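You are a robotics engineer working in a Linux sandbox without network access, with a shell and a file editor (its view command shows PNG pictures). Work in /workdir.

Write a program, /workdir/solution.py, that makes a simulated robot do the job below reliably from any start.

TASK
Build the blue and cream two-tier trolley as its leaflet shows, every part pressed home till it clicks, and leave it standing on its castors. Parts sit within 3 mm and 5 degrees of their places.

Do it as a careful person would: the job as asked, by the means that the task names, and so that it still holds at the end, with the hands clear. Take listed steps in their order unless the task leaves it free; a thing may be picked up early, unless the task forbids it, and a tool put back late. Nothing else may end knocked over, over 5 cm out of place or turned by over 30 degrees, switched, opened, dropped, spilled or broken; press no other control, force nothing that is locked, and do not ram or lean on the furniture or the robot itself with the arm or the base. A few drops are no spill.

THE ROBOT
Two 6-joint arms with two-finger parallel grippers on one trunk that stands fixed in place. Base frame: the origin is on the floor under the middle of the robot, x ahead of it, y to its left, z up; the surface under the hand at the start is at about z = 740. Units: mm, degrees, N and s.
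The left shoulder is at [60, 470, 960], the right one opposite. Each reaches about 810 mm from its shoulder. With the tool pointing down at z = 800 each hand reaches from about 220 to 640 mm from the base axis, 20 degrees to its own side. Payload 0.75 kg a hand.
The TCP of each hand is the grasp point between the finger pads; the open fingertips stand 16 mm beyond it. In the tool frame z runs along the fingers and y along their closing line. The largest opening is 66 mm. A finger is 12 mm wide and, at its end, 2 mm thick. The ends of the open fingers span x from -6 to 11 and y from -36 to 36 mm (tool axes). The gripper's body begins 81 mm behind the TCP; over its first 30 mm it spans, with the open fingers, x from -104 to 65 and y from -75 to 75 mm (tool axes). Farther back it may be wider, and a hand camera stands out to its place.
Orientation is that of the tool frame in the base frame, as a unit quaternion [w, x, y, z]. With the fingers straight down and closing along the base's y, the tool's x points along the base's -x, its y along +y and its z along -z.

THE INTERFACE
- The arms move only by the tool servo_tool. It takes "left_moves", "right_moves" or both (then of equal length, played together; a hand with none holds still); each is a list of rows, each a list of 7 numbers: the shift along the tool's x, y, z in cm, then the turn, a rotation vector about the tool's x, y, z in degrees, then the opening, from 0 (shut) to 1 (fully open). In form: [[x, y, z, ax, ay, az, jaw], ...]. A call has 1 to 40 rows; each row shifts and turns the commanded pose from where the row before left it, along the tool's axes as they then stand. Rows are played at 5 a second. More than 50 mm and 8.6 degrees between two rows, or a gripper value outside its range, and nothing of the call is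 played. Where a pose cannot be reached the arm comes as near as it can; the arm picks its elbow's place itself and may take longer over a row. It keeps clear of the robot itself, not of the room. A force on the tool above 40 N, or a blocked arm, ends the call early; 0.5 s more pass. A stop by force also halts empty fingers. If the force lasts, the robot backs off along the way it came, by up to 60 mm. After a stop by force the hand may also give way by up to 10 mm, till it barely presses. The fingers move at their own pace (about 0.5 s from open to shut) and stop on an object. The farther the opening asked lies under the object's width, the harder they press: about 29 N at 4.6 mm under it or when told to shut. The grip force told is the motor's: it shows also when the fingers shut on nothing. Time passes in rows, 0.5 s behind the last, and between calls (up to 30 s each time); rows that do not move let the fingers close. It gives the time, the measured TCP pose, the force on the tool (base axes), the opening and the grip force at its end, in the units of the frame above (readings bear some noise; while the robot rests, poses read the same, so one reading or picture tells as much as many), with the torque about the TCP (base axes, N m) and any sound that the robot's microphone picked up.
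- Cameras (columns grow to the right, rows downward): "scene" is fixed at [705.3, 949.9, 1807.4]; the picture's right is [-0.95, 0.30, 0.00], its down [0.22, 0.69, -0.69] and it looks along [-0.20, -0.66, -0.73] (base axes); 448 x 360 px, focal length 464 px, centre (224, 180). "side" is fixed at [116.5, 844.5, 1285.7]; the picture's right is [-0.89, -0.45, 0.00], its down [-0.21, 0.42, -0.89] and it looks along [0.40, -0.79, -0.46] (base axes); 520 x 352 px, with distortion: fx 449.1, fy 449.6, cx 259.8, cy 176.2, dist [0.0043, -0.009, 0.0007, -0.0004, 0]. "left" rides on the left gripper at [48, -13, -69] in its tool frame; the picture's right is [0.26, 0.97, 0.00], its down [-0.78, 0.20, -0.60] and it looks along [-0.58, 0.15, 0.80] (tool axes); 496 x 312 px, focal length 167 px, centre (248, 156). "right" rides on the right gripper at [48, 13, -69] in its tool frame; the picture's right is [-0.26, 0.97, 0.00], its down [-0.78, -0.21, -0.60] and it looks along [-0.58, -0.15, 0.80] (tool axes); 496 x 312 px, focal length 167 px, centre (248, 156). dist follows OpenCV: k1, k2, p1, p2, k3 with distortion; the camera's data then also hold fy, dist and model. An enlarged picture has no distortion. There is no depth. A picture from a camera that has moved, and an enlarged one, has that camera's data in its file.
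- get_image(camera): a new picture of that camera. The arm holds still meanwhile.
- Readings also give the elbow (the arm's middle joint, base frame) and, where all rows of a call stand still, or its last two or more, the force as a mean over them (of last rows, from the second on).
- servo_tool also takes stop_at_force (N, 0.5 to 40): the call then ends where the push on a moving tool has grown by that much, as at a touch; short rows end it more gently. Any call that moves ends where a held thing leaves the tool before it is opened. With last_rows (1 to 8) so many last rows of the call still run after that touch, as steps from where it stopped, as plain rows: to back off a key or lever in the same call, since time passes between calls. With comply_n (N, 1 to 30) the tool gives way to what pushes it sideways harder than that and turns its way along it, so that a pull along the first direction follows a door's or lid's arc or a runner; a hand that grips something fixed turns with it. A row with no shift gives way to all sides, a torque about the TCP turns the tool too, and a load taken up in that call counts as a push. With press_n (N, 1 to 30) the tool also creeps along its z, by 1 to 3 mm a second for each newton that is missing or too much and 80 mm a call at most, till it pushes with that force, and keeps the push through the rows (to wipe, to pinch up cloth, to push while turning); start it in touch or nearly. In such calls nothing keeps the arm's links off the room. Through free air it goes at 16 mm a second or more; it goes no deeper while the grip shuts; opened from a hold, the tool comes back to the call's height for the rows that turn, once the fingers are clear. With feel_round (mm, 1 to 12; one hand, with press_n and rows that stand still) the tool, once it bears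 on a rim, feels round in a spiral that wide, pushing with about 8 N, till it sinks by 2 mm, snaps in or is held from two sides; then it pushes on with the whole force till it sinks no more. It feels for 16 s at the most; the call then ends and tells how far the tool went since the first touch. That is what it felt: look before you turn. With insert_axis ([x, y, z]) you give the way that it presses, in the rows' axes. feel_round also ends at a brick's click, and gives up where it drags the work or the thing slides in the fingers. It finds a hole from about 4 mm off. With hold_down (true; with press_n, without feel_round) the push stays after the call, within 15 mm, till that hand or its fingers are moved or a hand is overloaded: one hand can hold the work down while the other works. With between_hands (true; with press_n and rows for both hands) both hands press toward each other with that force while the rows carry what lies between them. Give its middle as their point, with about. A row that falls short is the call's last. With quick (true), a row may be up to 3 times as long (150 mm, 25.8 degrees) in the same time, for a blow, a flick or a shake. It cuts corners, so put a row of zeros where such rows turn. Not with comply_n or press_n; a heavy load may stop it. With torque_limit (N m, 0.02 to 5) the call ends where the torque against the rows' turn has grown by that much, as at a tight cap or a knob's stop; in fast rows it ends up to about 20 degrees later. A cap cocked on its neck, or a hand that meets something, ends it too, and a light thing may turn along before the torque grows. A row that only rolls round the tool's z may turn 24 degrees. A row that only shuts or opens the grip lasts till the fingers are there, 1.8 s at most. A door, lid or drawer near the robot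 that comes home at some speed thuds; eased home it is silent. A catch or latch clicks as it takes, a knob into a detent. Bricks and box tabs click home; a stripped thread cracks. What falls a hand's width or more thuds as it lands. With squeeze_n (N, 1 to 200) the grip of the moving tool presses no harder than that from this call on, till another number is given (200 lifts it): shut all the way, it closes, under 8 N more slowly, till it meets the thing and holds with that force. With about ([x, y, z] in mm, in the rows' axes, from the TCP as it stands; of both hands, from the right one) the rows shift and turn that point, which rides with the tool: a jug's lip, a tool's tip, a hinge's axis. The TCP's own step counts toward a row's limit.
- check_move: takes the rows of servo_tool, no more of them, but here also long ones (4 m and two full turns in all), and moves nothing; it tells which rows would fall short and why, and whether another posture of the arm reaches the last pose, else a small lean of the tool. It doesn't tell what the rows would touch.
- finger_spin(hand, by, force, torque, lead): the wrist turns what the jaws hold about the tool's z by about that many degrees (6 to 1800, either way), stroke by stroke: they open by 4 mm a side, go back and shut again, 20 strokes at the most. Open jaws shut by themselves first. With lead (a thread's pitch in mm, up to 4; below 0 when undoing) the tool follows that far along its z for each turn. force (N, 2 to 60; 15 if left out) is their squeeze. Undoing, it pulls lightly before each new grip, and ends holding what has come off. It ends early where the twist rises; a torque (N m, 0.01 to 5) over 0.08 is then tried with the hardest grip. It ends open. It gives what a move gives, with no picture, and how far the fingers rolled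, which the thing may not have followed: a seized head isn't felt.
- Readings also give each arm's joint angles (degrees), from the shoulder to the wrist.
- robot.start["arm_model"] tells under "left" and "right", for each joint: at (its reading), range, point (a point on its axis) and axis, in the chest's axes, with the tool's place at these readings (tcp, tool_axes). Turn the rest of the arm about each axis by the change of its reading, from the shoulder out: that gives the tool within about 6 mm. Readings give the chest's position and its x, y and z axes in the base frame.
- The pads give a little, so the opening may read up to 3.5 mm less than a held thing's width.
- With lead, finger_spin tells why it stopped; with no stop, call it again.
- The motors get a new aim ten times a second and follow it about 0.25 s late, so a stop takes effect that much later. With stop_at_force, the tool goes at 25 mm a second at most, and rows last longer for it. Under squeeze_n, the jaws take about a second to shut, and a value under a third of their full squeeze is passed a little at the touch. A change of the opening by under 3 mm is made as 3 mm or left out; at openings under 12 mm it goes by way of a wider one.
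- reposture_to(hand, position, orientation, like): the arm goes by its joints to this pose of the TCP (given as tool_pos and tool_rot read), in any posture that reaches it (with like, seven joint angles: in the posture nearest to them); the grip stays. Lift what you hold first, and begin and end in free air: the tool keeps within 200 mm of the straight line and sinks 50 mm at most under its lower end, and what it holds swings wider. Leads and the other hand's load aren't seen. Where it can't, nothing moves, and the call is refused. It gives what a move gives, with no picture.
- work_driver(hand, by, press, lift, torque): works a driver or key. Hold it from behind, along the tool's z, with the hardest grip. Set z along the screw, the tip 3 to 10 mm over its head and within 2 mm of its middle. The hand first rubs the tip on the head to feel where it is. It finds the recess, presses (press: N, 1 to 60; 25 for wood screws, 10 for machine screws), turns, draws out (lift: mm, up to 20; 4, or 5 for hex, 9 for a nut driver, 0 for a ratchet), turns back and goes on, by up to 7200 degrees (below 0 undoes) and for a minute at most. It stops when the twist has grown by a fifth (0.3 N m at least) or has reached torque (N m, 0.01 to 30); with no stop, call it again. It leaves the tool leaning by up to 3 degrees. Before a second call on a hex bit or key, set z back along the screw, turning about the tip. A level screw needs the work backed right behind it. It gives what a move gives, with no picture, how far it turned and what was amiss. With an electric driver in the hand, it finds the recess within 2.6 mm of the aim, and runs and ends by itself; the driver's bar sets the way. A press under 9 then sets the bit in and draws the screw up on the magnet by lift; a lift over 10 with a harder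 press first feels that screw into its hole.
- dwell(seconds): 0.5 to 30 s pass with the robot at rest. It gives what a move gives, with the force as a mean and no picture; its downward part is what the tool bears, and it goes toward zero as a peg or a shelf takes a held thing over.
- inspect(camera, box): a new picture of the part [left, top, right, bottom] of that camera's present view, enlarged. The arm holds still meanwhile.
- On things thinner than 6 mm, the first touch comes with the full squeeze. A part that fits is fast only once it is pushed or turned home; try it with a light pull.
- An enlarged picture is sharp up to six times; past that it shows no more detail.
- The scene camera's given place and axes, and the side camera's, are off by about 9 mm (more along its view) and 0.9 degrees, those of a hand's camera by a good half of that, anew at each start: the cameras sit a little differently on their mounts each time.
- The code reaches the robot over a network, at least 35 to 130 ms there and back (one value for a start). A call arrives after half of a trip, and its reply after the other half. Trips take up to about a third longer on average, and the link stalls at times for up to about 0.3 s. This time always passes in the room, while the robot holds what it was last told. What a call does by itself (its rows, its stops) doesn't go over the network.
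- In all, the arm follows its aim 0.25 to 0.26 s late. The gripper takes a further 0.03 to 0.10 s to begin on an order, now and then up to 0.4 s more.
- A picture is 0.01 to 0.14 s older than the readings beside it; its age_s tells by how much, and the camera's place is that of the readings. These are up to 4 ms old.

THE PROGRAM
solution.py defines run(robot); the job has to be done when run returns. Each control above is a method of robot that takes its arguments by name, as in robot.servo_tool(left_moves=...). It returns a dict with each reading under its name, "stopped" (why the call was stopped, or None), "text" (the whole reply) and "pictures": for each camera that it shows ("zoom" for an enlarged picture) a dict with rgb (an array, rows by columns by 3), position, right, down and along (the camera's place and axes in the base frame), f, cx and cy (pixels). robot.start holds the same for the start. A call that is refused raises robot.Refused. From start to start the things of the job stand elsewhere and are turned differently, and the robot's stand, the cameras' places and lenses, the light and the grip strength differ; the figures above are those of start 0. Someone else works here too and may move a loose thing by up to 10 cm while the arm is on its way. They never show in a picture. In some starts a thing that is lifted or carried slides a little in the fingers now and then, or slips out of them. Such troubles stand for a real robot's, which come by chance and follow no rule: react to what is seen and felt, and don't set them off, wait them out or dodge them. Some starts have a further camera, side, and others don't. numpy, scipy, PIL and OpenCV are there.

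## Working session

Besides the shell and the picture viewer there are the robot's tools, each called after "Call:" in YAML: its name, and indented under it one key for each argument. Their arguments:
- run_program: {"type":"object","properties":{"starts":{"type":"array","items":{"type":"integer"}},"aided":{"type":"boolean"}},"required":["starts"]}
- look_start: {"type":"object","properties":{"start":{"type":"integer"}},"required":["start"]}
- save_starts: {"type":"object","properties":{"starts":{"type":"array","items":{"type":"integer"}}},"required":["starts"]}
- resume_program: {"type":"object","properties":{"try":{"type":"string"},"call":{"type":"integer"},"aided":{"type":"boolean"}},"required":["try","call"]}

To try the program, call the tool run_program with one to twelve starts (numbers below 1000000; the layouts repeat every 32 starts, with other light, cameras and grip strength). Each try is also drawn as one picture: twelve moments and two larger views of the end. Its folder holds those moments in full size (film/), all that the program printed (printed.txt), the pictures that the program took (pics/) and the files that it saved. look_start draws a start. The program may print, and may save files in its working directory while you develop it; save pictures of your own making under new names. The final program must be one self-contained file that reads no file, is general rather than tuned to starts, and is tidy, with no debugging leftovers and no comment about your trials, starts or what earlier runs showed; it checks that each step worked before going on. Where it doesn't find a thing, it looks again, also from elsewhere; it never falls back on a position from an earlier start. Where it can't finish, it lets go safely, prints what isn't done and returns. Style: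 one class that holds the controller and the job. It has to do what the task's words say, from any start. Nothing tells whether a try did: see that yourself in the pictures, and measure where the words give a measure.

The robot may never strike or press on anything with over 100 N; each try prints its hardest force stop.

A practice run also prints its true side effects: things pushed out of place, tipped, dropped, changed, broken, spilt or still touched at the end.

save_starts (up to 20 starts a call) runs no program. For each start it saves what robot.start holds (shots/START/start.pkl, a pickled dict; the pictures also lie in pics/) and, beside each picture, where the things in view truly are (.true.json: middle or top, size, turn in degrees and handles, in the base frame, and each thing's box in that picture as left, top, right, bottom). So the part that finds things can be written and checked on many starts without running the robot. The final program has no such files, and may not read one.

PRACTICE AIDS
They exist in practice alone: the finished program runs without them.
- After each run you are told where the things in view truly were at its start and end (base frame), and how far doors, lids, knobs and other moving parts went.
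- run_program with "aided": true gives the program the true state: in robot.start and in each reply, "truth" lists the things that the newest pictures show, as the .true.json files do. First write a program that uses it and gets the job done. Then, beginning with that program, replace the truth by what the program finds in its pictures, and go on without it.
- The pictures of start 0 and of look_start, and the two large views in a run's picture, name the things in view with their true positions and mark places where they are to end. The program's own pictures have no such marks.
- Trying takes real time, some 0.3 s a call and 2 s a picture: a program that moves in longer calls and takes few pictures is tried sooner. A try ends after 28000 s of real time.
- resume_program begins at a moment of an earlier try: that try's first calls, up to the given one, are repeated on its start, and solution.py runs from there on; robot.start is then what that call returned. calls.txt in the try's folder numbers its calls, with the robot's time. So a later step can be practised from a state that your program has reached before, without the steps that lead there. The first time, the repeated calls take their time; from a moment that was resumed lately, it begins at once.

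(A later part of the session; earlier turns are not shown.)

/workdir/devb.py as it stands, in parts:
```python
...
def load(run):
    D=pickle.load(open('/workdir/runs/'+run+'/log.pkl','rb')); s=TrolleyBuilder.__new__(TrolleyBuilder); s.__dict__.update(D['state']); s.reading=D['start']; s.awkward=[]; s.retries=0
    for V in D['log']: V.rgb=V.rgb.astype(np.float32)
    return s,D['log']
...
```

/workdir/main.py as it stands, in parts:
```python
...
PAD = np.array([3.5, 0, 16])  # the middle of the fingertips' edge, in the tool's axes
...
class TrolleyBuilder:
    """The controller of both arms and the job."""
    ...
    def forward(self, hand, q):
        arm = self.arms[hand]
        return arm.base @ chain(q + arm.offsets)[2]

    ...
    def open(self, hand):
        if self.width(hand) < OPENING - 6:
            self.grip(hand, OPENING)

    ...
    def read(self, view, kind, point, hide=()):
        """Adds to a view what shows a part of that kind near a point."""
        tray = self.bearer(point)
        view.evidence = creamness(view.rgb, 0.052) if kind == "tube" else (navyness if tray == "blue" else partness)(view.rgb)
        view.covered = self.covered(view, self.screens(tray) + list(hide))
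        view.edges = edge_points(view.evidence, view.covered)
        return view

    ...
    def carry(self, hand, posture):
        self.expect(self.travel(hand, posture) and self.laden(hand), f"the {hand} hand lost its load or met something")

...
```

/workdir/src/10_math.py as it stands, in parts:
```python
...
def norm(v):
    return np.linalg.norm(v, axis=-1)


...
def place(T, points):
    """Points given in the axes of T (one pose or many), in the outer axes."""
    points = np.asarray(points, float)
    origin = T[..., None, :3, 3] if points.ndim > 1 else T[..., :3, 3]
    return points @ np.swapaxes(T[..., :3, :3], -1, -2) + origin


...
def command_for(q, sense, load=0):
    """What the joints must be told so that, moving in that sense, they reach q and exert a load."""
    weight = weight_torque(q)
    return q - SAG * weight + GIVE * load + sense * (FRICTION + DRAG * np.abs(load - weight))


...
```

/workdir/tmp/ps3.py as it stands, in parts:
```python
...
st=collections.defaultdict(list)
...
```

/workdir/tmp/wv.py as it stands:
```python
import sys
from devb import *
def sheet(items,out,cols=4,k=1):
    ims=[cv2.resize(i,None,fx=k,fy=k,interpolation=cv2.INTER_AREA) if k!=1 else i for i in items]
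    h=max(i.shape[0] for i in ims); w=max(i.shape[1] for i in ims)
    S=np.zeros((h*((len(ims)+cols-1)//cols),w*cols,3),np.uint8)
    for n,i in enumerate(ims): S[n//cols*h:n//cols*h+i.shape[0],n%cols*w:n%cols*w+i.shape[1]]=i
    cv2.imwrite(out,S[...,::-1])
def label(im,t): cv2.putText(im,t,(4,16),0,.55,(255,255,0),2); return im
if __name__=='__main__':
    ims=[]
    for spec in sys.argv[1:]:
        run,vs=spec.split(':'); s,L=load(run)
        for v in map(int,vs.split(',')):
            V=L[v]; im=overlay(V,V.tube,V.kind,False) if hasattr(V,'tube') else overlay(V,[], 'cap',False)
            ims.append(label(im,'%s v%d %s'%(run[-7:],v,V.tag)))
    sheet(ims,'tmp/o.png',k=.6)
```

```bash
cd /workdir && grep -nE "." runs/062_start28/notes.txt | awk -F'[][]' '{print}' | grep -vE "REFUSED|thing|tube" | sed -n 1,75p | cut -c1-200; cat tmp/ps3.py
```

```text
1:[74 t80 v23] cal [10, 11] [ 7.37  3.68  4.    8.15 11.85 11.16] 21.14 [451.58 -96.09 774.  ]
2:[106 t116 v32] tray blue 129 [451.78 -95.79 774.11] [-0. -0. -1.] 89.66
3:[106 t116 v32] leaflet [604.48 -93.79 740.  ] -1.84 448.0 22
4:[109 t123 v33] tray cream 127 [ 425.8  -492.39  742.54] [ 0. -0.  1.] -46.1
9:[109 t123 v33] cap strip 0.21 [ 270. -136.  754.] 90
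10:[109 t123 v33] castor block 0.17 [298. 214. 762.] 90
18:[109 t123 v33] table 204.0 404.0
19:[109 t123 v33] site [ 410.  -100.   775.1] 132.01
20:[109 t123 v33] MARK finding the parts 0
21:[119 t145 v36] examine castor True 1.69 [321.16  22.35 752.65] [-0.81 -0.59 -0.  ] [-0.  0.  1.]
23:[129 t156 v39] examine castor True 1.75 [321.13  63.32 754.97] [0.72 0.43 0.54] [-0.5   0.87 -0.02]
26:[140 t171 v42] examine castor False 1.18 [353.78 -40.04 756.24] [0.18 0.76 0.62] [-0.98  0.13  0.12]
27:[151 t183 v45] examine castor False 1.26 [353.43 -35.56 754.67] [0.19 0.8  0.57] [-0.98  0.16  0.1 ]
28:[161 t196 v48] examine castor False 1.17 [354.95 -55.33 749.23] [ 0.01 -1.    0.03] [-0.08  0.03  1.  ]
29:[173 t210 v51] examine castor False 1.21 [352.23 -19.   754.86] [0.06 0.8  0.59] [-0.97  0.2  -0.17]
30:[184 t223 v54] examine castor False 1.24 [352.34 -25.8  754.83] [0.07 0.82 0.57] [-0.97  0.2  -0.16]
31:[195 t235 v57] examine castor False 1.23 [352.7  -25.66 755.07] [0.09 0.8  0.6 ] [-0.98  0.17 -0.08]
32:[204 t246 v60] examine castor True 1.46 [321.28  22.46 754.24] [-0.81 -0.58 -0.03] [-0.03 -0.    1.  ]
34:[214 t259 v63] examine castor False 1.34 [355.76   2.03 753.29] [-0.01 -0.75  0.66] [ 1.   -0.    0.01]
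35:[223 t269 v66] examine castor False 1.25 [352.43 -21.69 757.46] [ 0.23 -0.83  0.52] [ 0.97  0.24 -0.04]
36:[235 t284 v69] examine castor False 1.25 [352.5  -25.98 756.26] [0.13 0.77 0.63] [-0.99  0.14  0.04]
37:[247 t298 v72] examine castor False 1.21 [352.28 -25.36 755.35] [0.08 0.78 0.62] [-0.98  0.17 -0.1 ]
38:[258 t311 v75] examine castor False 1.26 [353.2  -30.87 754.96] [0.12 0.78 0.61] [-0.99  0.16 -0.02]
39:[258 t311 v75] grasps [321.28  22.46 754.24] right [('left', 'disc', 74), ('right', 'disc', 72)]
40:[262 t317 v76] last look castor 0.63 0.72 72.17 [62.04 47.4  74.86  1.03 47.6  16.39]
41:[269 t327 v76] took disc [30.4]
42:[269 t327 v76] lift [7, 4, 4]
43:[270 t330 v76] lay [ 539.  -380.   746.2] 100.0 -47.17 [ 13.45  42.77  83.69  -7.65  54.5  101.69]
44:[289 t353 v79] examine castor True 1.76 [ 538.3  -389.61  752.41] [-0.    1.   -0.01] [-0.01  0.01  1.  ]
46:[289 t353 v79] grasps [ 538.3  -389.61  752.41] right [('right', 'stem', 3), ('right', 'disc', 66)]
47:[293 t359 v80] last look castor 0.93 0.98 33.74 [ 5.66 42.34 84.36  4.51 52.96 96.54]
48:[300 t370 v80] took stem [10.7]
49:[300 t370 v80] lift [0, 0, 0]
50:[301 t372 v80] lay [ 279.  -340.   746.2] -140.0 -42.34 [ 32.92  33.83 111.77   0.83  65.22  -3.56]
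51:[318 t395 v83] examine castor True 1.78 [ 283.33 -341.78  755.61] [-0.6  -0.6   0.53] [ 0.72 -0.69  0.03]
52:[322 t402 v84] last look castor 0.84 0.97 10.91 [ 34.01  33.29 112.53  -1.32  63.45  -6.12]
53:[329 t412 v84] took stem [10.7]
54:[329 t412 v84] lift [0, 0, 0]
55:[330 t415 v84] meet [430.   0. 910.] [0.22 0.83 0.52] 13.4 [ 46.44  34.37  70.69  21.52  49.55 144.49]
57:[336 t427 v84] taker 9.04 [-32.6   39.87  77.72 -64.05  63.81  13.44] [-0.13 -0.44 -0.44]
58:[337 t429 v84] handed 31.3 [-1.32 -4.31 -0.23] [ 0.08 -0.    0.78]
59:[340 t435 v84] insert castor 1 0 7.06 [ -54.88   44.64   72.52    3.54   64.12 -147.44]
60:[344 t442 v85] tray blue 126 [ 437.06 -120.52  774.09] [-0.  0. -1.] 88.83
61:[354 t456 v87] watch castor 2 0.44 [ 3.61 -1.9   1.38] [-0.   4.5 -0. ]
62:[361 t469 v87] hooked [ -4.79   4.12 -11.82] 31.0
63:[363 t471 v87] push 9 [0, 0] [ 0.37 -1.07  1.14] [[3.9, -6.4, 12.0]]
64:[364 t473 v87] push 16 [0, 0] [ 0.3  -0.9   1.15] [[0.8, 0.6, 14.7]]
65:[365 t474 v87] push 22 [0, 0] [ 0.45 -0.77  1.07] [[4.7, -5.6, 23.7]]
66:[366 t475 v87] push 27 [0, 0] [-0.03 -0.84  0.78] [[1.8, -1.1, 27.0]]
67:[369 t480 v87] insert castor 1 0 10.06 [ -58.52   49.49   62.86    6.04   72.77 -151.91]
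68:[373 t484 v88] tray blue 79 [ 340.11 -130.01  781.07] [-0.06  0.05 -1.  ] 52.93
69:[376 t487 v89] tray blue 61 [ 340.11 -130.13  781.29] [-0.07  0.05 -1.  ] 53.01
70:[379 t490 v90] tray blue 83 [ 339.83 -129.92  780.84] [-0.06  0.05 -1.  ] 52.99
71:[379 t490 v90] TROUBLE the blue tray is not to be seen
72:[382 t496 v90] lay [379.  300.  746.2] 60.0 -29.56 [ -7.34  34.55 111.66 -39.57  61.45 -39.58]
73:[392 t512 v91] tray blue 79 [ 339.98 -129.87  781.13] [-0.06  0.05 -1.  ] 52.94
74:[395 t515 v92] tray blue 66 [ 340.37 -129.61  780.85] [-0.06  0.05 -1.  ] 53.01
75:[398 t518 v93] tray blue 61 [ 339.78 -129.87  781.22] [-0.07  0.05 -1.  ] 52.91
76:[410 t532 v97] tray blue 108 [ 340.86 -129.75  781.48] [-0.06  0.05 -1.  ] 53.09
77:[413 t535 v98] tray blue 65 [ 340.5  -130.07  781.2 ] [-0.06  0.05 -1.  ] 53.01
78:[416 t539 v99] tray blue 88 [ 340.2  -130.11  781.28] [-0.06  0.05 -1.  ] 53.0
79:[419 t542 v100] tray blue 129 [ 340.22 -129.99  780.89] [-0.07  0.05 -1.  ] 53.01
80:[422 t545 v101] tray blue 113 [ 340.3  -129.58  781.4 ] [-0.06  0.05 -1.  ] 53.05
81:[425 t548 v102] tray blue 126 [ 340.23 -129.85  781.13] [-0.07  0.05 -1.  ] 52.89
82:[425 t548 v102] TROUBLE the trolley is not to be seen standing
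83:[431 t556 v103] tray blue 79 [ 340.27 -129.96  780.85] [-0.06  0.05 -1.  ] 53.01
84:[434 t558 v104] tray blue 65 [ 340.2  -130.06  781.08] [-0.06  0.05 -1.  ] 53.01
85:[437 t562 v105] tray blue 61 [ 340.07 -129.88  781.43] [-0.07  0.05 -1.  ] 52.95
86:[449 t575 v109] tray blue 110 [ 340.93 -129.8   781.37] [-0.06  0.05 -1.  ] 53.12
87:[452 t578 v110] tray blue 66 [ 340.   -129.84  781.13] [-0.07  0.05 -1.  ] 52.98
88:[455 t582 v111] tray blue 86 [ 340.07 -130.34  780.95] [-0.06  0.05 -1.  ] 53.0
89:[458 t585 v112] tray blue 129 [ 340.22 -129.71  781.01] [-0.06  0.05 -1.  ] 52.95
90:[461 t588 v113] tray blue 113 [ 340.27 -130.03  781.05] [-0.06  0.05 -1.  ] 52.96
91:[464 t591 v114] tray blue 126 [ 340.18 -129.77  780.93] [-0.06  0.05 -1.  ] 52.94
92:[464 t591 v114] TROUBLE the trolley is not to be seen standing
import glob,re,collections,sys
import numpy as np
num=lambda s:[float(x) for x in re.findall(r'-?\d+\.?\d*',s)]
st=collections.defaultdict(list)
for d in sorted(glob.glob('runs/05[5-9]_*')+glob.glob('runs/06*_*')):
    L=open(d+'/notes.txt').read().split('\n'); cur=None
    def close():
        if cur and 'hook' in cur:
            st[cur['kind']].append(cur)
    for l in L:
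        m=re.match(r'\[(\d+) t(\d+) v(\d+)\] (.*)',l)
        if not m: continue
        t=m[4]
        if t.startswith('insert'): close(); cur=dict(kind=t.split()[1],corner=t.split()[2],run=d[5:].replace('_start',':'),n=m[1],push=[],snap=False,q=num(t)[3:])
        elif cur is None: continue
        elif t.startswith('watch') and 'hook' not in cur: cur['watch']=num(t)[1:]
        elif t.startswith('hooked'): cur['hook']=num(t)
        elif t.startswith('push'): cur['push'].append(num(t))
        elif 'heard: snap' in t: cur['snap']=True
        elif t.startswith(('MARK','TROUBLE','press')): close(); cur=None
for k,v in st.items():
    print(k,len(v),'clicked',sum(c['snap'] for c in v),collections.Counter(int(c['push'][-1][0]) if c['push'] else 0 for c in v if c['snap']))
    print('  z before click',np.percentile([c['push'][-2][5] for c in v if c['snap'] and len(c['push'])>1] or [0],[5,50,95]),'z at click',np.percentile([c['push'][-1][5] for c in v if c['snap'] and c['push']],[5,50,95]))
    for c in v:
        if not c['snap'] and (k in sys.argv): print('   ',c['run'],c['n'],c['corner'],'hook',c['hook'],'watch',c.get('watch'),'push z',[p[5] for p in c['push']])
```

```bash
cd /workdir && cat >> tmp/ps3.py <<'E'
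for k,v in st.items():
    print(k,'hook z of clicked',np.percentile([c['hook'][2] for c in v if c['snap']],[0,5,25,50,75,95,100]).round(1))
E
./py tmp/ps3.py castor cap tube | cut -c1-200; grep -h "handed" runs/05[5-9]*/notes.txt runs/06*/notes.txt | ./py -c "
import sys,re,numpy as np
A=np.array([[float(x) for x in re.findall(r'-?\d+\.?\d*',l.split('handed')[1])][:4] for l in sys.stdin]); A=A[A[:,0]>20]
print(len(A)); print(np.percentile(A,[0,2,10,50,90,98,100],axis=0).round(1))"
```

```text
castor 229 clicked 226 Counter({16: 148, 9: 71, 22: 5, 27: 2})
  z before click [-0.313  1.11   2.22 ] z at click [-1.625   0.045   1.4775]
    060:97 313 1 hook [4.0, -1.43, 4.71, 29.8] watch [0.49, 8.21, -0.0, -5.69, -0.0, -0.9, -0.0] push z []
    062:28 340 1 hook [-4.79, 4.12, -11.82, 31.0] watch [0.44, 3.61, -1.9, 1.38, -0.0, 4.5, -0.0] push z [1.14, 1.15, 1.07, 0.78]
    062:55 151 1 hook [-2.2, 1.13, -4.72, 27.8] watch [0.3, -0.89, 0.2, -2.71, -0.0, -2.1, -0.0] push z [5.46, 4.97, -0.69, -1.19]
tube 226 clicked 203 Counter({9: 122, 14: 63, 16: 18})
  z before click [-0.55  1.08  2.42] z at click [-1.389  0.48   1.968]
    055:33 1022 3 hook [5.21, 3.24, -0.97, 10.7] watch [0.47, 0.9, -0.2, 1.1, 0.0, 0.6, -0.0] push z []
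    056:35 747 2 hook [3.17, -0.13, 0.56, 10.6] watch [0.46, 1.5, 0.9, 0.85, 0.0, -4.8, 0.0] push z []
    056:39 684 3 hook [3.83, -1.51, 5.63, 10.4] watch [0.32, -9.9, 0.4, 6.4, -0.0, 0.0, 0.0] push z []
    056:43 655 3 hook [-0.72, -0.36, -4.38, 10.6] watch [0.47, 7.11, 1.0, -2.8, -0.0, 3.0, 0.0] push z []
    056:45 987 0 hook [0.88, -1.81, -1.94, 10.9] watch [0.53, 4.8, -1.2, -3.7, -0.0, 1.2, 0.0] push z []
    057:43 661 3 hook [1.91, -1.1, -3.57, 10.6] watch [0.49, 6.3, 0.7, -1.0, -0.0, 0.0, -0.0] push z []
    057:46 731 3 hook [4.36, -1.62, 0.06, 10.8] watch [0.54, 0.2, -0.7, 0.99, -0.0, 0.9, -0.0] push z []
    057:46 752 3 hook [5.07, 3.34, 10.7, 11.0] watch [0.48, 10.03, 1.9, -6.78, -0.0, -0.3, -0.0] push z []
    057:46 775 3 hook [6.31, 0.28, 2.94, 10.8] watch [0.48, -6.95, 1.2, 4.86, 0.0, 1.8, -0.0] push z []
    057:47 631 3 hook [2.69, -1.69, -3.58, 10.5] watch [0.44, 8.0, 0.2, 0.0, 0.0, -0.0, -0.0] push z []
    057:47 654 3 hook [2.34, 0.11, -3.43, 10.5] watch [0.48, -5.79, -0.5, 1.3, 0.0, -2.4, 0.0] push z []
    057:48 925 0 hook [0.95, -5.63, 4.74, 10.7] watch [0.54, -16.51, -1.0, -8.59, 0.0, -0.0, 0.0] push z []
    057:48 965 0 hook [0.18, -2.34, -1.19, 10.7] watch [0.4, 4.2, -0.4, -0.7, 0.0, -0.0, -0.0] push z []
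    057:50 862 0 hook [7.11, 1.66, 1.15, 10.8] watch [0.61, -11.85, -1.3, -5.95, -0.0, 0.3, 0.0] push z []
    058:68 1072 2 hook [-0.68, 0.27, -3.89, 10.8] watch [0.6, 1.48, -2.0, -1.44, -0.0, 0.5, -0.0] push z []
    058:78 1041 2 hook [6.59, 0.56, 1.64, 10.8] watch [0.44, 2.29, -0.0, 0.94, 0.0, 1.01, -0.0] push z []
    058:80 760 3 hook [5.25, 0.68, 3.36, 10.3] watch [0.47, -2.68, 0.0, -0.38, 0.0, 1.0, 0.0] push z []
    059:70 899 1 hook [1.23, 0.9, -4.43, 10.8] watch [0.38, 1.86, -0.5, 1.22, 0.0, 0.97, 0.0] push z []
    059:73 794 3 hook [5.44, 0.58, 3.62, 10.6] watch [0.37, 4.66, 2.0, 0.07, 0.0, 1.47, -0.0] push z []
    061:26 786 2 hook [4.18, -1.03, 0.83, 10.5] watch [0.49, -0.51, -1.5, 0.86, -0.0, -0.93, 0.0] push z []
    061:26 809 2 hook [3.56, -1.1, 1.17, 10.8] watch [0.52, -0.17, 0.5, -0.68, 0.0, 0.46, -0.0] push z []
    061:27 844 3 hook [2.56, -0.73, 1.05, 10.6] watch [0.58, 3.17, -1.0, 0.44, 0.0, -0.0, -0.0] push z []
    061:27 863 3 hook [2.66, -0.64, 1.36, 10.6] watch [0.6, 0.68, -0.5, 0.17, -0.0, 0.5, 0.0] push z []
cap 201 clicked 182 Counter({9: 170, 13: 6, 16: 3, 17: 2, 0: 1})
  z before click [-1.485 -0.3    0.225] z at click [-2.3  -0.94  0.22]
    056:34 1256 0 hook [1.2, -4.84, -5.28, 16.6] watch [0.59, -3.47, -0.3, 0.53, -0.0, -0.0, -0.0] push z [2.7, 2.21, 1.7, -12.22]
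    057:46 1439 2 hook [-4.76, -0.57, -6.98, 16.4] watch [0.65, 0.8, 0.2, 2.01, 0.0, 2.1, 0.0] push z [1.28, 0.92, 0.53]
    057:46 1463 2 hook [-4.34, -0.91, -6.93, 16.4] watch [0.64, -0.01, 0.0, -0.9, 0.0, 0.3, 0.0] push z [1.23, 0.77, 0.14]
    057:46 1489 2 hook [-2.67, -1.59, -7.53, 16.4] watch [0.68, 0.73, -1.2, 1.46, -0.0, 1.8, -0.0] push z [0.48, 0.06, -0.04]
    057:46 1515 2 hook [-2.47, -1.22, -7.09, 16.4] watch [0.68, 0.53, 0.3, 0.47, 0.0, -0.6, -0.0] push z [1.02, 0.63, 0.53]
    057:46 1541 2 hook [-2.59, -3.1, -6.53, 16.4] watch [0.62, -0.3, -0.4, -0.82, 0.0, -0.9, -0.0] push z [1.9, 1.44, 1.04]
    057:46 1561 2 hook [-1.66, -1.97, -7.35, 16.4] watch [0.67, -0.04, 0.4, 0.1, -0.0, 0.3, -0.0] push z [0.64, 0.26, -0.07]
    057:47 1057 2 hook [-1.59, -2.33, -4.76, 16.4] watch [0.58, -0.6, -0.7, 1.0, -0.0, -1.2, -0.0] push z [3.68, 3.36, 3.25]
    057:47 1084 2 hook [-2.45, -1.75, -4.93, 16.4] watch [0.6, -0.5, 0.2, -0.03, 0.0, 0.9, -0.0] push z [3.12, 2.68, 2.58]
    057:47 1110 2 hook [-2.79, -1.58, -4.99, 16.4] watch [0.59, 0.2, 0.0, 0.0, -0.0, -1.2, 0.0] push z [3.28, 3.04, 2.8]
    057:47 1133 2 hook [-1.79, -0.72, -5.1, 16.4] watch [0.6, 0.0, -0.2, 0.0, 0.0, 0.9, -0.0] push z [3.37, 3.17, 2.85]
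    057:47 1157 2 hook [-3.17, -1.45, -5.37, 16.4] watch [0.57, -0.3, 0.1, 0.17, 0.0, 0.0, 0.0] push z [3.11, 2.79, 2.56]
    057:47 1179 2 hook [-2.42, -2.88, -5.31, 16.4] watch [0.68, 0.3, 0.2, 0.08, 0.0, 1.8, 0.0] push z [3.34, 2.58, 2.37]
    057:50 1121 1 hook [-3.48, 1.77, -8.04, 16.4] watch [0.61, -0.82, 0.3, -5.41, -0.0, 3.0, 0.0] push z [0.32, 0.28, 0.08]
    057:50 1147 1 hook [-4.94, 0.69, -4.57, 16.4] watch [0.53, 2.66, 0.2, -4.42, 0.0, -1.5, -0.0] push z [4.02, 3.94, -3.0]
    057:50 1169 1 hook [-5.74, -2.08, -3.01, 16.4] watch [0.56, -9.65, -0.2, 6.56, -0.0, 4.8, 0.0] push z []
    060:81 2471 0 hook [-1.14, 4.8, -5.79, 16.4] watch [0.61, 2.25, -0.4, -1.65, 0.0, 6.0, 0.0] push z [2.36, 2.02, 1.91]
    060:81 2493 0 hook [4.22, -1.8, -5.62, 16.4] watch [0.66, -0.7, -1.5, 0.3, 0.0, 1.2, 0.0] push z [3.1, 2.89, 2.7]
    060:81 2517 0 hook [-1.53, 3.45, -6.55, 16.4] watch [0.61, 0.62, 1.3, 0.74, -0.0, -2.7, 0.0] push z [1.54, 1.38, 1.21]
castor hook z of clicked [-14.7 -13.6 -12.5 -11.2 -10.1  -8.9  -7. ]
tube hook z of clicked [-11.8  -9.2  -8.1  -7.2  -6.2  -5.1  -4.6]
cap hook z of clicked [-11.4  -9.5  -8.7  -8.2  -7.8  -7.   -1.3]Traceback (most recent call last):
  File "<string>", line 3, in <module>
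    A=np.array([[float(x) for x in re.findall(r'-?\d+\.?\d*',l.split('handed')[1])][:4] for l in sys.stdin]); A=A[A[:,0]>20]
ValueError: setting an array element with a sequence. The requested array has an inhomogeneous shape after 1 dimensions. The detected shape was (384,) + inhomogeneous part.
```

```bash
cd /workdir && grep -vE "REFUSED|thing|tube|tray blue" runs/062_start55/notes.txt | sed -n 8,75p | cut -c1-200; grep -h "handed" runs/05[5-9]*/notes.txt runs/06*/notes.txt | ./py -c "
import sys,re,numpy as np
A=[[float(x) for x in re.findall(r'-?\d+\.?\d*',l.split('handed')[1])][:4] for l in sys.stdin]; A=np.array([a for a in A if len(a)==4]); A=A[A[:,0]>20]
print(len(A)); print(np.percentile(A,[0,2,10,50,90,98,100],axis=0).round(1))"
```

```text
[108 t115 v33] MARK finding the parts 0
[118 t135 v36] examine castor True 1.88 [385.73  19.91 754.86] [ 0.82 -0.27  0.51] [0.29 0.96 0.03]
[127 t146 v39] examine cap True 1.84 [373.54 -50.8  749.52] [-0.18 -0.98  0.01] [ 0.98 -0.18  0.01]
[131 t151 v40] last look castor 0.76 0.72 36.59 [ 64.89  59.87  53.03 -20.73  67.96  94.19]
[138 t161 v40] took stem [10.7]
[138 t161 v40] lift [0, 0, 0]
[139 t164 v40] meet [330.   0. 910.] [0.61 0.61 0.52] 10.28 [60.78 24.41 85.33 -3.72 47.37 21.72]
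[147 t178 v40] taker 9.78 [-37.56  43.7   67.9  -57.84  86.33  22.41] [ 1.57 -0.74  1.06]
[148 t180 v40] handed 28.1 [ 2.65 -2.62  1.37] [-0.83  0.07  0.13]
[151 t186 v40] insert castor 1 0 13.72 [ -36.64   31.6    96.47    0.55   53.11 -126.35]
[163 t203 v43] watch castor 2 0.3 [-0.89  0.2  -2.71] [-0.  -2.1 -0. ]
[170 t216 v43] hooked [-2.2   1.13 -4.72] 27.8
[172 t218 v43] push 9 [0, 0] [ 0.31 -1.13  5.46] [[0.2, -0.4, 16.8]]
[173 t219 v43] push 16 [0, 0] [-0.17 -1.16  4.97] [[-0.5, -0.5, 21.8]]
[174 t220 v43] push 22 [0, 0] [-2.45  0.78 -0.69] [[2.6, -3.3, 20.4]]
[175 t221 v43] push 27 [0, 0] [-2.02  1.3  -1.19] [[0.3, -1.6, 25.3]]
[178 t226 v43] insert castor 1 0 15.21 [ -35.88   31.23   97.93   -1.67   50.82 -124.18]
[189 t239 v46] watch castor 2 0.35 [  4.63   1.7  -10.53] [ 0. 12.  0.]
[189 t239 v46] TROUBLE the load slipped out of the left hand
[191 t242 v46] lay [573.  480.  746.2] 100.0 -12.02 [ 14.69  49.9   77.42 -39.39  63.78 -63.02]
[205 t264 v48] tray cream 139 [ 458.79 -339.38  742.07] [-0. -0.  1.] 88.15
[263 t336 v65] examine castor True 1.76 [290.63 122.1  755.39] [-0.04 -0.85  0.52] [ 1.   -0.02  0.05]
[263 t336 v65] grasps [290.63 122.1  755.39] right [('left', 'wheel', 87), ('left', 'stem', 25), ('right', 'wheel', 79)]
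[267 t343 v66] last look castor 0.75 0.71 79.6 [ 63.72  56.91  57.29  19.17  47.88 -56.99]
[283 t366 v68] tray cream 138 [ 458.41 -339.57  742.28] [-0. -0.  1.] 88.12
[341 t436 v85] examine castor True 1.68 [285.62 122.69 753.35] [-0.29 -0.75  0.6 ] [ 0.95 -0.28  0.11]
[341 t436 v85] grasps [285.62 122.69 753.35] right []
[341 t436 v85] grasps [285.62 122.69 753.35] right [('left', 'wheel', 141)]
[346 t444 v86] last look castor 0.7 0.38 291.42 [ -54.34   29.21  112.29  -12.03   32.58 -129.08]
[348 t449 v86] took wheel [22.6]
[348 t449 v86] lift [142, 117, 118]
[349 t452 v86] lay [ 323.  -140.   746.2] -80.0 47.24 [ -64.6    62.98   48.23  -11.5    41.36 -157.11]
[365 t475 v89] examine castor True 1.83 [ 326.01 -148.46  754.62] [ 0.14 -0.85  0.5 ] [0.98 0.19 0.04]
[375 t486 v92] examine cap True 1.8 [ 392.42 -141.79  749.36] [-0.73 -0.68 -0.07] [ 0.68 -0.73  0.01]
[379 t492 v93] last look castor 0.9 0.99 11.91 [ 59.46  49.5   77.05 -11.96  79.25 -31.78]
[381 t496 v93] took stem [10.7]
[381 t496 v93] lift [0, 0, 0]
[382 t499 v93] meet [430.   0. 910.] [0.22 0.83 0.52] 16.47 [ 45.05  32.87  73.69  25.82  48.03 140.68]
[392 t517 v93] taker 13.56 [-34.3   30.56  91.26 -76.33  46.47  25.55] [ 0.34 -0.21 -1.1 ]
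[393 t518 v93] handed 30.3 [ 0.32 -0.53 -1.18] [ 0.77 -0.77  0.23]
[396 t524 v93] TROUBLE a castor's socket can't be reached
[398 t528 v93] lay [313.  190.  746.2] 80.0 19.26 [-31.99  24.11 128.49 -63.8   32.8  -54.34]
[411 t548 v95] tray cream 139 [ 458.42 -339.58  742.11] [ 0. -0.  1.] 88.12
[469 t616 v112] examine cap True 1.77 [372.77 196.2  748.95] [ 0.84 -0.54  0.02] [ 0.54  0.83 -0.11]
[479 t626 v115] examine castor False 0.82 [312.5  217.07 762.35] [0.42 0.66 0.62] [-0.85  0.52  0.03]
[488 t637 v118] examine castor True 1.77 [315.88 225.7  752.51] [ 0.81  0.59 -0.01] [ 0.02 -0.01  1.  ]
[517 t673 v127] examine castor True 1.76 [315.87 225.65 752.56] [ 0.81  0.59 -0.  ] [ 0.02 -0.02  1.  ]
[517 t673 v127] grasps [315.87 225.65 752.56] right [('left', 'stem', 6), ('left', 'disc', 71)]
[521 t679 v128] last look castor 0.8 0.79 126.55 [-49.35  24.57 120.54   9.12  35.93 -92.33]
[528 t689 v128] took stem [10.7]
[528 t689 v128] lift [13, 8, 8]
[529 t692 v128] meet [380. -80. 910.] [ 0.43 -0.74  0.52] 15.07 [-59.68  36.95  67.95   0.07  40.37   0.87]
[542 t712 v128] taker 16.48 [ 24.03  32.4   88.49  67.63  78.4  -29.91] [-0.74 -0.48 -1.41]
[543 t713 v128] handed 34.0 [-1.05 -0.01 -1.36] [ 0.35 -0.21 -0.29]
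[553 t726 v130] watch castor 2 0.31 [-0.39  0.8   2.77] [-0.  -8.1 -0. ]
[562 t741 v130] taker 11.51 [ 25.88  30.27  86.64  59.87  75.64 -23.79] [ 0.82 -0.02 -0.06]
[563 t743 v130] handed 35.1 [0.53 1.48 0.89] [ 1.26  0.92 -0.28]
[572 t755 v132] watch castor 2 0.28 [ 2.02  1.7  -2.55] [ 0.   4.5 -0. ]
[578 t766 v132] taker 13.93 [ 25.24  23.87 102.03  75.11  60.67 -36.86] [ 0.28 -0.5  -0.2 ]
[579 t767 v132] handed 33.7 [0.35 0.69 0.04] [-0.22  0.11  0.41]
[588 t780 v134] watch castor 2 0.34 [1.78 0.8  2.64] [-0.  -3.9  0. ]
[588 t780 v134] TROUBLE a part could not be handed over
[590 t783 v134] lay [363.  150.  746.2] 0.0 -2.35 [-53.02  29.62 108.53  17.4   36.65 -65.89]
[603 t803 v136] tray cream 140 [ 458.62 -339.27  742.04] [-0. -0.  1.] 88.05
[660 t872 v153] examine castor True 1.79 [356.89 147.75 754.49] [ 0.86 -0.    0.51] [ 0.  1. -0.]
[660 t872 v153] grasps [356.89 147.75 754.49] right [('left', 'wheel', 10), ('left', 'stem', 34), ('right', 'wheel', 112)]
[665 t880 v154] last look castor 0.57 0.37 112.5 [ 66.74  62.21  54.78 -31.91  29.92  77.57]
[672 t890 v154] took wheel [22.9]
269
[[27.  -3.2 -9.6 -2.8]
 [28.  -1.3 -1.9 -2.1]
 [29.4 -0.8 -1.  -1.6]
 [30.   0.2 -0.1 -0.5]
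 [30.7  1.   0.9  0.1]
 [33.7  1.8  1.8  0.7]
 [36.9  2.6  4.6  2.6]]
```

```bash
cd /workdir && grep -nE "^\[26[0-9] |castor block|cap strip" runs/062_start55/notes.txt | cut -c1-250; cat tmp/pl.py; ./py tmp/pl.py 062_start55 266 271; ./py tmp/wv.py 062_start55:64,65,66,85
```

```text
9:[108 t115 v33] cap strip 0.21 [324.  16. 754.] 90
10:[108 t115 v33] castor block 0.17 [350. 366. 762.] 90
53:[263 t336 v65] examine castor True 1.76 [290.63 122.1  755.39] [-0.04 -0.85  0.52] [ 1.   -0.02  0.05]
54:[263 t336 v65] grasps [290.63 122.1  755.39] right [('left', 'wheel', 87), ('left', 'stem', 25), ('right', 'wheel', 79)]
55:[267 t343 v66] last look castor 0.75 0.71 79.6 [ 63.72  56.91  57.29  19.17  47.88 -56.99]
import sys
from devb import *
run,a,b=sys.argv[1],int(sys.argv[2]),int(sys.argv[3])
D=pickle.load(open('runs/'+run+'/log.pkl','rb')); s,L=load(run)
for n,tag,h,q0,c0,cs,q1,sense in D['plays']:
    if a<=n<=b:
        exp=q0+(cs[-1]-command_for(q1,sense))-(c0-command_for(q0,sense)) if c0 is not None else q0
        T=s.forward(h,q1)
        print(n,tag,h[0],len(cs),'tip',place(T,PAD).round(1),'q',q1.round(1),'resid',(cs[-1]-command_for(q1,sense)).round(2))
268 glide/settle r 20 tip [294.1 118.7 753.2] q [ 63.4  56.6  57.   19.4  47.9 -57.6] resid [ 0.17  0.42  0.06 -0.19  0.33  0.46]
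269 <genexpr>/creep r 2 tip [294.  119.2 752.9] q [ 63.5  56.7  56.7  19.1  48.  -57.1] resid [ 0.35  0.75  0.34 -0.09  0.58  0.52]
270 <genexpr>/creep r 2 tip [293.8 119.3 752.9] q [ 63.6  56.9  56.2  18.9  48.5 -56.5] resid [0.49 1.   0.82 0.11 0.62 0.13]
271 <genexpr>/creep r 2 tip [293.5 119.2 752.8] q [ 63.6  57.   56.1  18.9  48.7 -57. ] resid [0.64 1.39 0.93 0.17 1.   0.41]
```

View /workdir/tmp/o.png

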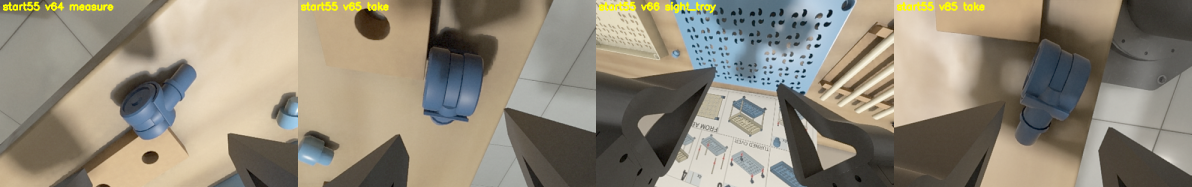

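```bash
cd /workdir && cat > tmp/st.py <<'E'
import glob
from devb import *
rows=[]
for d in sorted(glob.glob('runs/06[12]_start*')):
    D=pickle.load(open(d+'/log.pkl','rb')); s=TrolleyBuilder.__new__(TrolleyBuilder); s.__dict__.update(D['state'])
    P=D['plays']; i=0
    while i<len(P):
        if 'creep' in P[i][1]:
            j=i
            while j+1<len(P) and 'creep' in P[j+1][1] and P[j+1][2]==P[i][2] and P[j+1][0]==P[j][0]+1: j+=1
            h=P[i][2]; pts=np.array([place(s.forward(h,P[i][3]),PAD)]+[place(s.forward(h,p[6]),PAD) for p in P[i:j+1]])
            res=[np.abs((p[5][-1]-command_for(p[6],p[7]))[:3]).max() for p in P[i:j+1]]
            rows.append((d[5:],P[i][0],j-i+1,norm(pts[:-1]-pts[-1]),norm(np.diff(pts,axis=0)),np.array(res)))
            i=j
        i+=1
print(len(rows),np.bincount([r[2] for r in rows]))
print('first miss',np.percentile([r[3][0] for r in rows],[50,90,99,100]))
print('res',np.percentile([r[5].max() for r in rows],[50,90,97,99,100]))
for r in rows:
    if ((r[3]>2.2)&(r[4]<.35*r[3])).any() or r[5].max()>.9: print(*r)
E
./py tmp/st.py
```

```text
690 [  0 111  87  55  47 390]
first miss [ 2.05  4.74 10.81 15.12]
res [0.27 0.46 0.6  0.89 2.12]
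061_start20 361 5 [3.75 3.94 2.14 0.58 0.32] [1.72 1.85 1.73 0.55 0.32] [0.64 0.87 1.1  1.32 1.54]
061_start20 977 5 [1.02 3.65 3.7  1.93 1.13] [3.41 0.57 4.94 2.24 1.13] [0.3  0.3  0.29 0.23 0.24]
061_start21 626 5 [0.43 0.78 1.96 2.55 2.28] [0.7  1.55 2.6  0.38 2.28] [0.12 0.15 0.12 0.26 0.14]
061_start21 761 5 [1.8  0.72 0.97 3.39 3.14] [1.95 1.05 2.79 0.93 3.14] [0.3  0.25 0.11 0.13 0.24]
061_start21 849 5 [5.15 5.06 5.01 4.12 4.1 ] [0.53 0.24 1.29 2.79 4.1 ] [0.19 0.27 0.32 0.15 0.42]
061_start21 1158 5 [3.37 2.31 2.09 2.07 2.06] [1.59 0.47 1.48 0.15 2.06] [0.3  0.3  0.29 0.13 0.14]
061_start21 1378 5 [2.67 3.24 3.85 2.68 1.12] [0.9  1.57 5.65 1.69 1.12] [0.37 0.37 0.14 0.07 0.08]
061_start22 1124 5 [4.71 3.07 3.11 2.84 0.08] [2.15 0.14 0.38 2.9  0.08] [0.2  0.19 0.19 0.22 0.09]
061_start23 395 5 [1.4  1.26 1.11 0.87 0.24] [0.8  0.23 0.28 0.65 0.24] [0.7  1.03 1.42 1.64 1.92]
061_start23 511 5 [8.94 8.71 0.67 0.56 0.6 ] [1.01 8.68 0.19 0.29 0.6 ] [1.17 0.99 0.89 0.85 0.66]
061_start23 717 5 [1.78 1.88 3.67 3.71 2.22] [2.87 2.54 0.09 5.74 2.22] [0.12 0.31 0.6  0.15 0.17]
061_start23 1065 2 [3.32 2.98] [0.36 2.98] [0.32 0.36]
061_start23 1263 5 [3.46 1.97 2.35 2.51 2.77] [3.47 0.61 0.17 0.37 2.77] [0.45 0.41 0.36 0.3  0.54]
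061_start24 140 5 [5.81 5.33 5.27 3.86 0.42] [0.86 0.29 7.29 3.5  0.42] [0.37 0.38 0.24 0.34 0.51]
061_start24 178 5 [2.37 2.2  2.04 2.04 0.22] [0.21 0.17 0.   2.22 0.22] [0.4  0.4  0.4  0.39 0.4 ]
061_start24 362 5 [3.96 4.23 1.63 3.35 0.31] [3.77 5.65 4.78 3.61 0.31] [0.46 0.82 0.91 0.97 0.89]
061_start24 795 5 [1.69 1.35 2.51 2.54 4.5 ] [0.59 1.34 0.14 2.24 4.5 ] [0.22 0.19 0.21 0.21 0.33]
061_start24 844 5 [0.9  1.51 2.49 1.95 0.55] [1.74 1.69 0.57 2.4  0.55] [0.16 0.16 0.15 0.16 0.14]
061_start24 875 5 [1.46 2.59 3.08 2.96 1.92] [1.64 3.67 0.21 2.17 1.92] [0.15 0.28 0.13 0.17 0.2 ]
061_start24 1214 4 [2.11 2.84 2.59 2.27] [1.34 5.28 0.77 2.27] [0.2  0.4  0.42 0.42]
061_start25 178 5 [3.95 2.77 0.93 3.44 3.34] [1.66 2.15 3.38 0.76 3.34] [0.08 0.06 0.19 0.2  0.26]
061_start25 205 5 [2.35 3.07 3.07 2.99 3.02] [1.05 0.77 0.15 0.04 3.02] [0.24 0.08 0.13 0.29 0.11]
061_start25 325 5 [2.54 1.78 3.5  3.36 2.68] [1.05 4.16 1.21 1.29 2.68] [0.44 0.12 0.12 0.24 0.38]
061_start25 446 5 [1.6  2.04 2.9  2.61 2.61] [1.84 1.31 1.12 0.37 2.61] [0.09 0.13 0.28 0.33 0.26]
061_start25 476 5 [0.66 1.68 2.45 2.38 2.38] [2.18 0.83 0.43 0.   2.38] [0.26 0.26 0.23 0.42 0.23]
061_start25 497 5 [9.31 1.54 3.97 4.63 2.25] [9.63 3.47 0.94 3.04 2.25] [0.2  0.14 0.15 0.34 0.16]
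061_start25 626 5 [1.03 0.7  1.39 3.32 2.86] [1.62 1.06 3.83 0.49 2.86] [0.54 0.51 0.37 0.2  0.47]
061_start25 786 5 [2.36 2.26 1.   0.64 0.82] [0.77 1.4  1.52 0.22 0.82] [0.12 0.14 0.15 0.05 0.23]
061_start25 850 5 [1.11 0.39 2.59 2.58 0.51] [1.5  2.96 0.46 2.49 0.51] [0.13 0.46 0.51 0.55 0.42]
061_start26 131 5 [2.58 2.33 3.76 2.65 2.44] [1.13 1.6  5.79 3.67 2.44] [0.7  0.72 1.02 0.73 0.73]
061_start26 397 5 [2.31 1.63 4.82 5.48 0.96] [2.9  4.75 0.97 4.84 0.96] [0.32 0.4  0.41 0.36 0.2 ]
061_start26 423 5 [3.34 2.8  2.95 2.92 3.02] [1.63 0.23 0.22 0.14 3.02] [0.35 0.35 0.35 0.35 0.27]
061_start26 433 4 [3.17 1.43 3.69 4.15] [3.43 4.49 0.48 4.15] [0.39 0.2  0.23 0.28]
061_start26 516 5 [1.22 1.88 1.87 3.31 2.83] [0.79 0.1  1.67 0.49 2.83] [0.08 0.1  0.08 0.11 0.13]
061_start26 1102 5 [5.07 1.55 1.33 3.15 2.79] [3.55 0.68 3.57 0.52 2.79] [0.2  0.22 0.17 0.22 0.21]
061_start27 169 5 [2.35 2.01 1.85 1.88 0.2 ] [0.35 0.27 0.1  2.04 0.2 ] [0.19 0.2  0.2  0.18 0.19]
061_start27 383 4 [1.15 2.   2.63 2.56] [1.81 4.59 0.18 2.56] [0.4  0.52 0.52 0.27]
061_start27 478 5 [1.26 2.26 3.32 2.49 2.73] [1.42 4.44 1.22 0.34 2.73] [0.23 0.26 0.47 0.46 0.56]
061_start27 611 5 [2.18 2.01 3.54 4.71 3.45] [3.64 3.04 1.35 1.34 3.45] [0.18 0.13 0.21 0.15 0.23]
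061_start27 658 3 [1.76 2.54 2.35] [4.28 0.66 2.35] [0.25 0.29 0.24]
061_start27 756 5 [4.   4.32 2.04 0.87 3.18] [0.41 6.13 2.25 2.6  3.18] [0.28 0.31 0.24 0.19 0.16]
061_start27 985 5 [5.59 2.31 1.65 1.4  0.67] [4.1  0.71 0.35 1.45 0.67] [0.21 0.23 0.22 0.34 0.35]
061_start27 1035 5 [2.82 1.7  2.79 2.24 2.37] [1.36 4.21 0.63 1.09 2.37] [0.21 0.08 0.07 0.1  0.19]
061_start27 1067 2 [2.21 1.71] [0.6  1.71] [0.17 0.27]
061_start27 1124 5 [3.29 3.24 2.07 2.27 1.95] [0.74 5.25 1.45 1.57 1.95] [0.24 0.2  0.1  0.17 0.23]
062_start22 499 5 [1.78 3.09 1.94 4.69 3.84] [2.15 3.06 4.57 0.93 3.84] [0.29 0.3  0.21 0.29 0.28]
062_start22 1082 5 [4.92 4.35 4.22 4.18 0.33] [0.57 0.26 0.04 4.49 0.33] [0.27 0.42 0.48 0.26 0.12]
062_start29 335 5 [2.04 3.76 4.05 3.4  1.84] [2.31 0.44 2.12 1.75 1.84] [0.29 0.35 0.43 0.31 0.32]
062_start29 1045 2 [2.2 1.8] [0.44 1.8 ] [0.19 0.23]
062_start29 1183 4 [1.43 2.79 3.24 1.42] [2.88 0.68 1.97 1.42] [0.26 0.26 0.31 0.28]
062_start30 212 5 [7.11 3.47 4.89 3.43 5.1 ] [7.19 1.56 1.69 2.12 5.1 ] [0.15 0.16 0.21 0.24 0.04]
062_start30 333 5 [1.8  1.93 2.78 2.77 0.15] [0.31 0.89 0.55 2.91 0.15] [0.2  0.21 0.18 0.22 0.24]
062_start30 683 5 [3.43 0.94 1.05 2.46 2.13] [2.62 0.14 1.67 0.44 2.13] [0.14 0.15 0.15 0.11 0.09]
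062_start30 972 5 [3.71 4.74 5.35 4.89 0.97] [1.35 1.54 1.83 5.02 0.97] [0.09 0.16 0.33 0.35 0.33]
062_start30 980 5 [1.9  3.37 4.73 4.29 1.36] [2.82 1.99 0.86 3.45 1.36] [0.19 0.2  0.2  0.24 0.22]
062_start31 656 5 [3.88 3.51 3.48 3.46 8.18] [ 0.52  0.03  0.03 10.65  8.18] [0.51 0.69 0.87 0.15 0.17]
062_start31 766 5 [3.03 4.32 2.97 2.92 2.37] [1.33 1.6  0.1  1.3  2.37] [0.25 0.26 0.25 0.23 0.28]
062_start31 888 5 [2.33 1.83 1.26 0.14 1.56] [0.53 2.   1.39 1.68 1.56] [0.28 0.09 0.32 0.34 0.33]
062_start31 1026 5 [2.48 3.04 1.9  2.69 2.71] [2.81 3.5  1.99 0.24 2.71] [0.1  0.29 0.17 0.17 0.26]
062_start31 1239 5 [2.04 2.36 2.82 2.65 2.53] [2.43 1.14 3.12 0.52 2.53] [0.43 0.44 0.1  0.2  0.16]
062_start31 1369 5 [6.36 5.23 0.3  0.27 0.18] [1.99 5.3  0.19 0.32 0.18] [0.59 0.35 0.07 0.28 0.49]
062_start52 243 5 [1.49 2.21 2.15 1.99 1.23] [2.68 0.22 0.26 3.08 1.23] [0.08 0.18 0.44 0.14 0.1 ]
062_start52 422 5 [2.09 4.54 4.49 3.46 2.65] [6.48 0.54 1.49 0.83 2.65] [0.68 0.69 0.69 0.67 0.62]
062_start52 461 5 [1.93 3.13 2.48 2.57 1.16] [2.63 2.37 0.8  1.77 1.16] [0.18 0.21 0.2  0.18 0.29]
062_start52 494 2 [7.31 5.2 ] [2.13 5.2 ] [0.34 0.26]
062_start52 514 5 [3.06 3.04 3.1  0.62 0.37] [0.04 0.1  3.62 0.34 0.37] [0.22 0.23 0.19 0.23 0.4 ]
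062_start52 547 5 [8.96 2.3  2.21 3.68 3.97] [6.97 0.91 3.04 0.56 3.97] [0.12 0.19 0.1  0.1  0.03]
062_start52 606 5 [3.88 2.87 1.24 1.29 1.7 ] [1.07 4.06 2.26 2.4  1.7 ] [0.11 0.09 0.15 0.09 0.11]
062_start52 1022 5 [4.26 3.12 2.37 2.11 2.83] [5.65 1.05 0.93 2.03 2.83] [0.23 0.18 0.18 0.25 0.54]
062_start52 1232 5 [2.71 2.89 3.36 1.3  1.5 ] [1.54 0.8  2.13 1.17 1.5 ] [0.21 0.2  0.24 0.4  0.31]
062_start53 692 3 [10.93 11.15 10.91] [ 2.7   0.26 10.91] [1.81 2.12 1.73]
062_start53 1066 5 [1.96 1.95 2.84 3.02 1.88] [1.05 4.59 0.54 1.65 1.88] [0.34 0.34 0.35 0.33 0.3 ]
062_start53 1079 5 [4.24 3.92 2.52 2.42 1.96] [0.42 1.49 4.86 4.22 1.96] [0.29 0.29 0.3  0.32 0.3 ]
062_start53 1197 5 [2.79 2.65 1.7  1.21 0.17] [0.74 0.97 2.78 1.24 0.17] [0.24 0.27 0.16 0.15 0.23]
062_start53 1213 5 [1.38 2.34 2.32 2.02 0.43] [3.08 0.14 0.38 2.37 0.43] [0.52 0.56 0.57 0.49 0.45]
062_start53 1352 5 [4.16 3.92 2.71 2.77 2.61] [2.23 2.05 0.44 0.23 2.61] [0.35 0.36 0.35 0.36 0.36]
062_start55 269 5 [1.39 1.09 0.89 0.66 0.32] [0.56 0.22 0.31 0.36 0.32] [0.75 1.   1.39 1.63 1.88]
062_start55 523 5 [2.01 2.37 2.33 2.55 2.47] [0.72 0.66 0.25 0.63 2.47] [0.06 0.06 0.08 0.07 0.1 ]
062_start55 751 5 [3.47 2.14 1.81 3.19 3.24] [2.54 0.35 1.51 0.49 3.24] [0.15 0.25 0.22 0.24 0.31]
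062_start55 902 5 [2.93 1.56 1.64 3.   2.32] [2.76 0.35 2.1  0.94 2.32] [0.45 0.27 0.25 0.22 0.28]
062_start55 1311 5 [1.74 1.83 2.32 2.05 3.42] [0.24 0.5  0.56 2.54 3.42] [0.23 0.24 0.26 0.27 0.28]
062_start55 1463 3 [2.37 2.18 1.03] [0.23 3.06 1.03] [0.26 0.26 0.26]
```

```bash
cd /workdir && cat > tmp/sl.py <<'E'
import glob,re
from devb import *
for d in sorted(glob.glob('runs/05[3-9]_*')+glob.glob('runs/06[12]_*')):
    try: L=open(d+'/notes.txt').read().split('\n')
    except Exception: continue
    D=None
    for i,l in enumerate(L):
        if 'held thing left' in l or ('TROUBLE' in l and ('slipped' in l or 'lost its load' in l) and not any('held thing left' in x for x in L[max(0,i-3):i])):
            prev=[x for x in L[:i] if re.search(r'\] (took|handed)',x)][-1]; t=lambda x:int(re.search(r' t(\d+) ',x)[1])
            last=[x for x in L[:i] if re.search(r'\] (took|handed|lift|meet|lay|insert|hooked|push|taker|watch|mount|cream grip)',x)][-1]
            print(d[5:].replace('_start',':'),prev.split('] ')[1][:18],'dt',t(l)-t(prev),'|',last.split('] ')[1][:14],'|',l.split('] ')[1][:48])
E
./py tmp/sl.py
```

```text
053:2 handed 29.7 [-0.21 dt 11 | insert castor  | STOPPED reposture_to stopped (right hand): the h
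053:2 handed 29.7 [-0.21 dt 11 | insert castor  | TEXT ['heard: thud', 'stopped (right hand): the 
055:33 handed 31.4 [ 0.5  dt 11 | insert castor  | STOPPED reposture_to stopped (right hand): the h
055:33 handed 31.4 [ 0.5  dt 11 | insert castor  | TEXT ['heard: thud', 'stopped (right hand): the 
055:33 handed 10.7 [ 1.9  dt 84 | watch tube 2 0 | TROUBLE slipped
055:41 took tube [10.8] dt 139 | watch tube 2 0 | TROUBLE the left hand lost its load or met somet
056:36 handed 30.2 [ 0.68 dt 25 | watch castor 2 | TROUBLE the castor slipped or met something
059:65 took wheel [22.6] dt 7 | lay [ 289.  -1 | STOPPED servo_tool stopped in row 1 (left hand):
059:65 took wheel [22.6] dt 7 | lay [ 289.  -1 | TEXT ['stopped in row 1 (left hand): the held th
059:71 took cap [16.6] dt 4 | lay [433.  340 | STOPPED reposture_to stopped (left hand): the he
059:71 took cap [16.6] dt 4 | lay [433.  340 | TEXT ['heard: thud', 'stopped (left hand): the h
061:21 took stem [10.7] dt 0 | lift [0, 0, 0] | STOPPED servo_tool stopped in row 10 (right hand
061:21 took stem [10.7] dt 0 | lift [0, 0, 0] | TEXT ['stopped in row 10 (right hand): the held 
061:21 took stem [10.5] dt 0 | lift [0, 0, 0] | STOPPED servo_tool stopped in row 10 (left hand)
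061:21 took stem [10.5] dt 0 | lift [0, 0, 0] | TEXT ['stopped in row 10 (left hand): the held t
061:23 took stem [12.8] dt 0 | lift [0, 0, 0] | STOPPED servo_tool stopped in row 6 (right hand)
061:23 took stem [12.8] dt 0 | lift [0, 0, 0] | TEXT ['stopped in row 6 (right hand): the held t
062:31 handed 30.3 [-0.91 dt 24 | watch castor 2 | TROUBLE the castor slipped or met something
062:55 handed 28.1 [ 2.65 dt 59 | watch castor 2 | TROUBLE the load slipped out of the left hand
```

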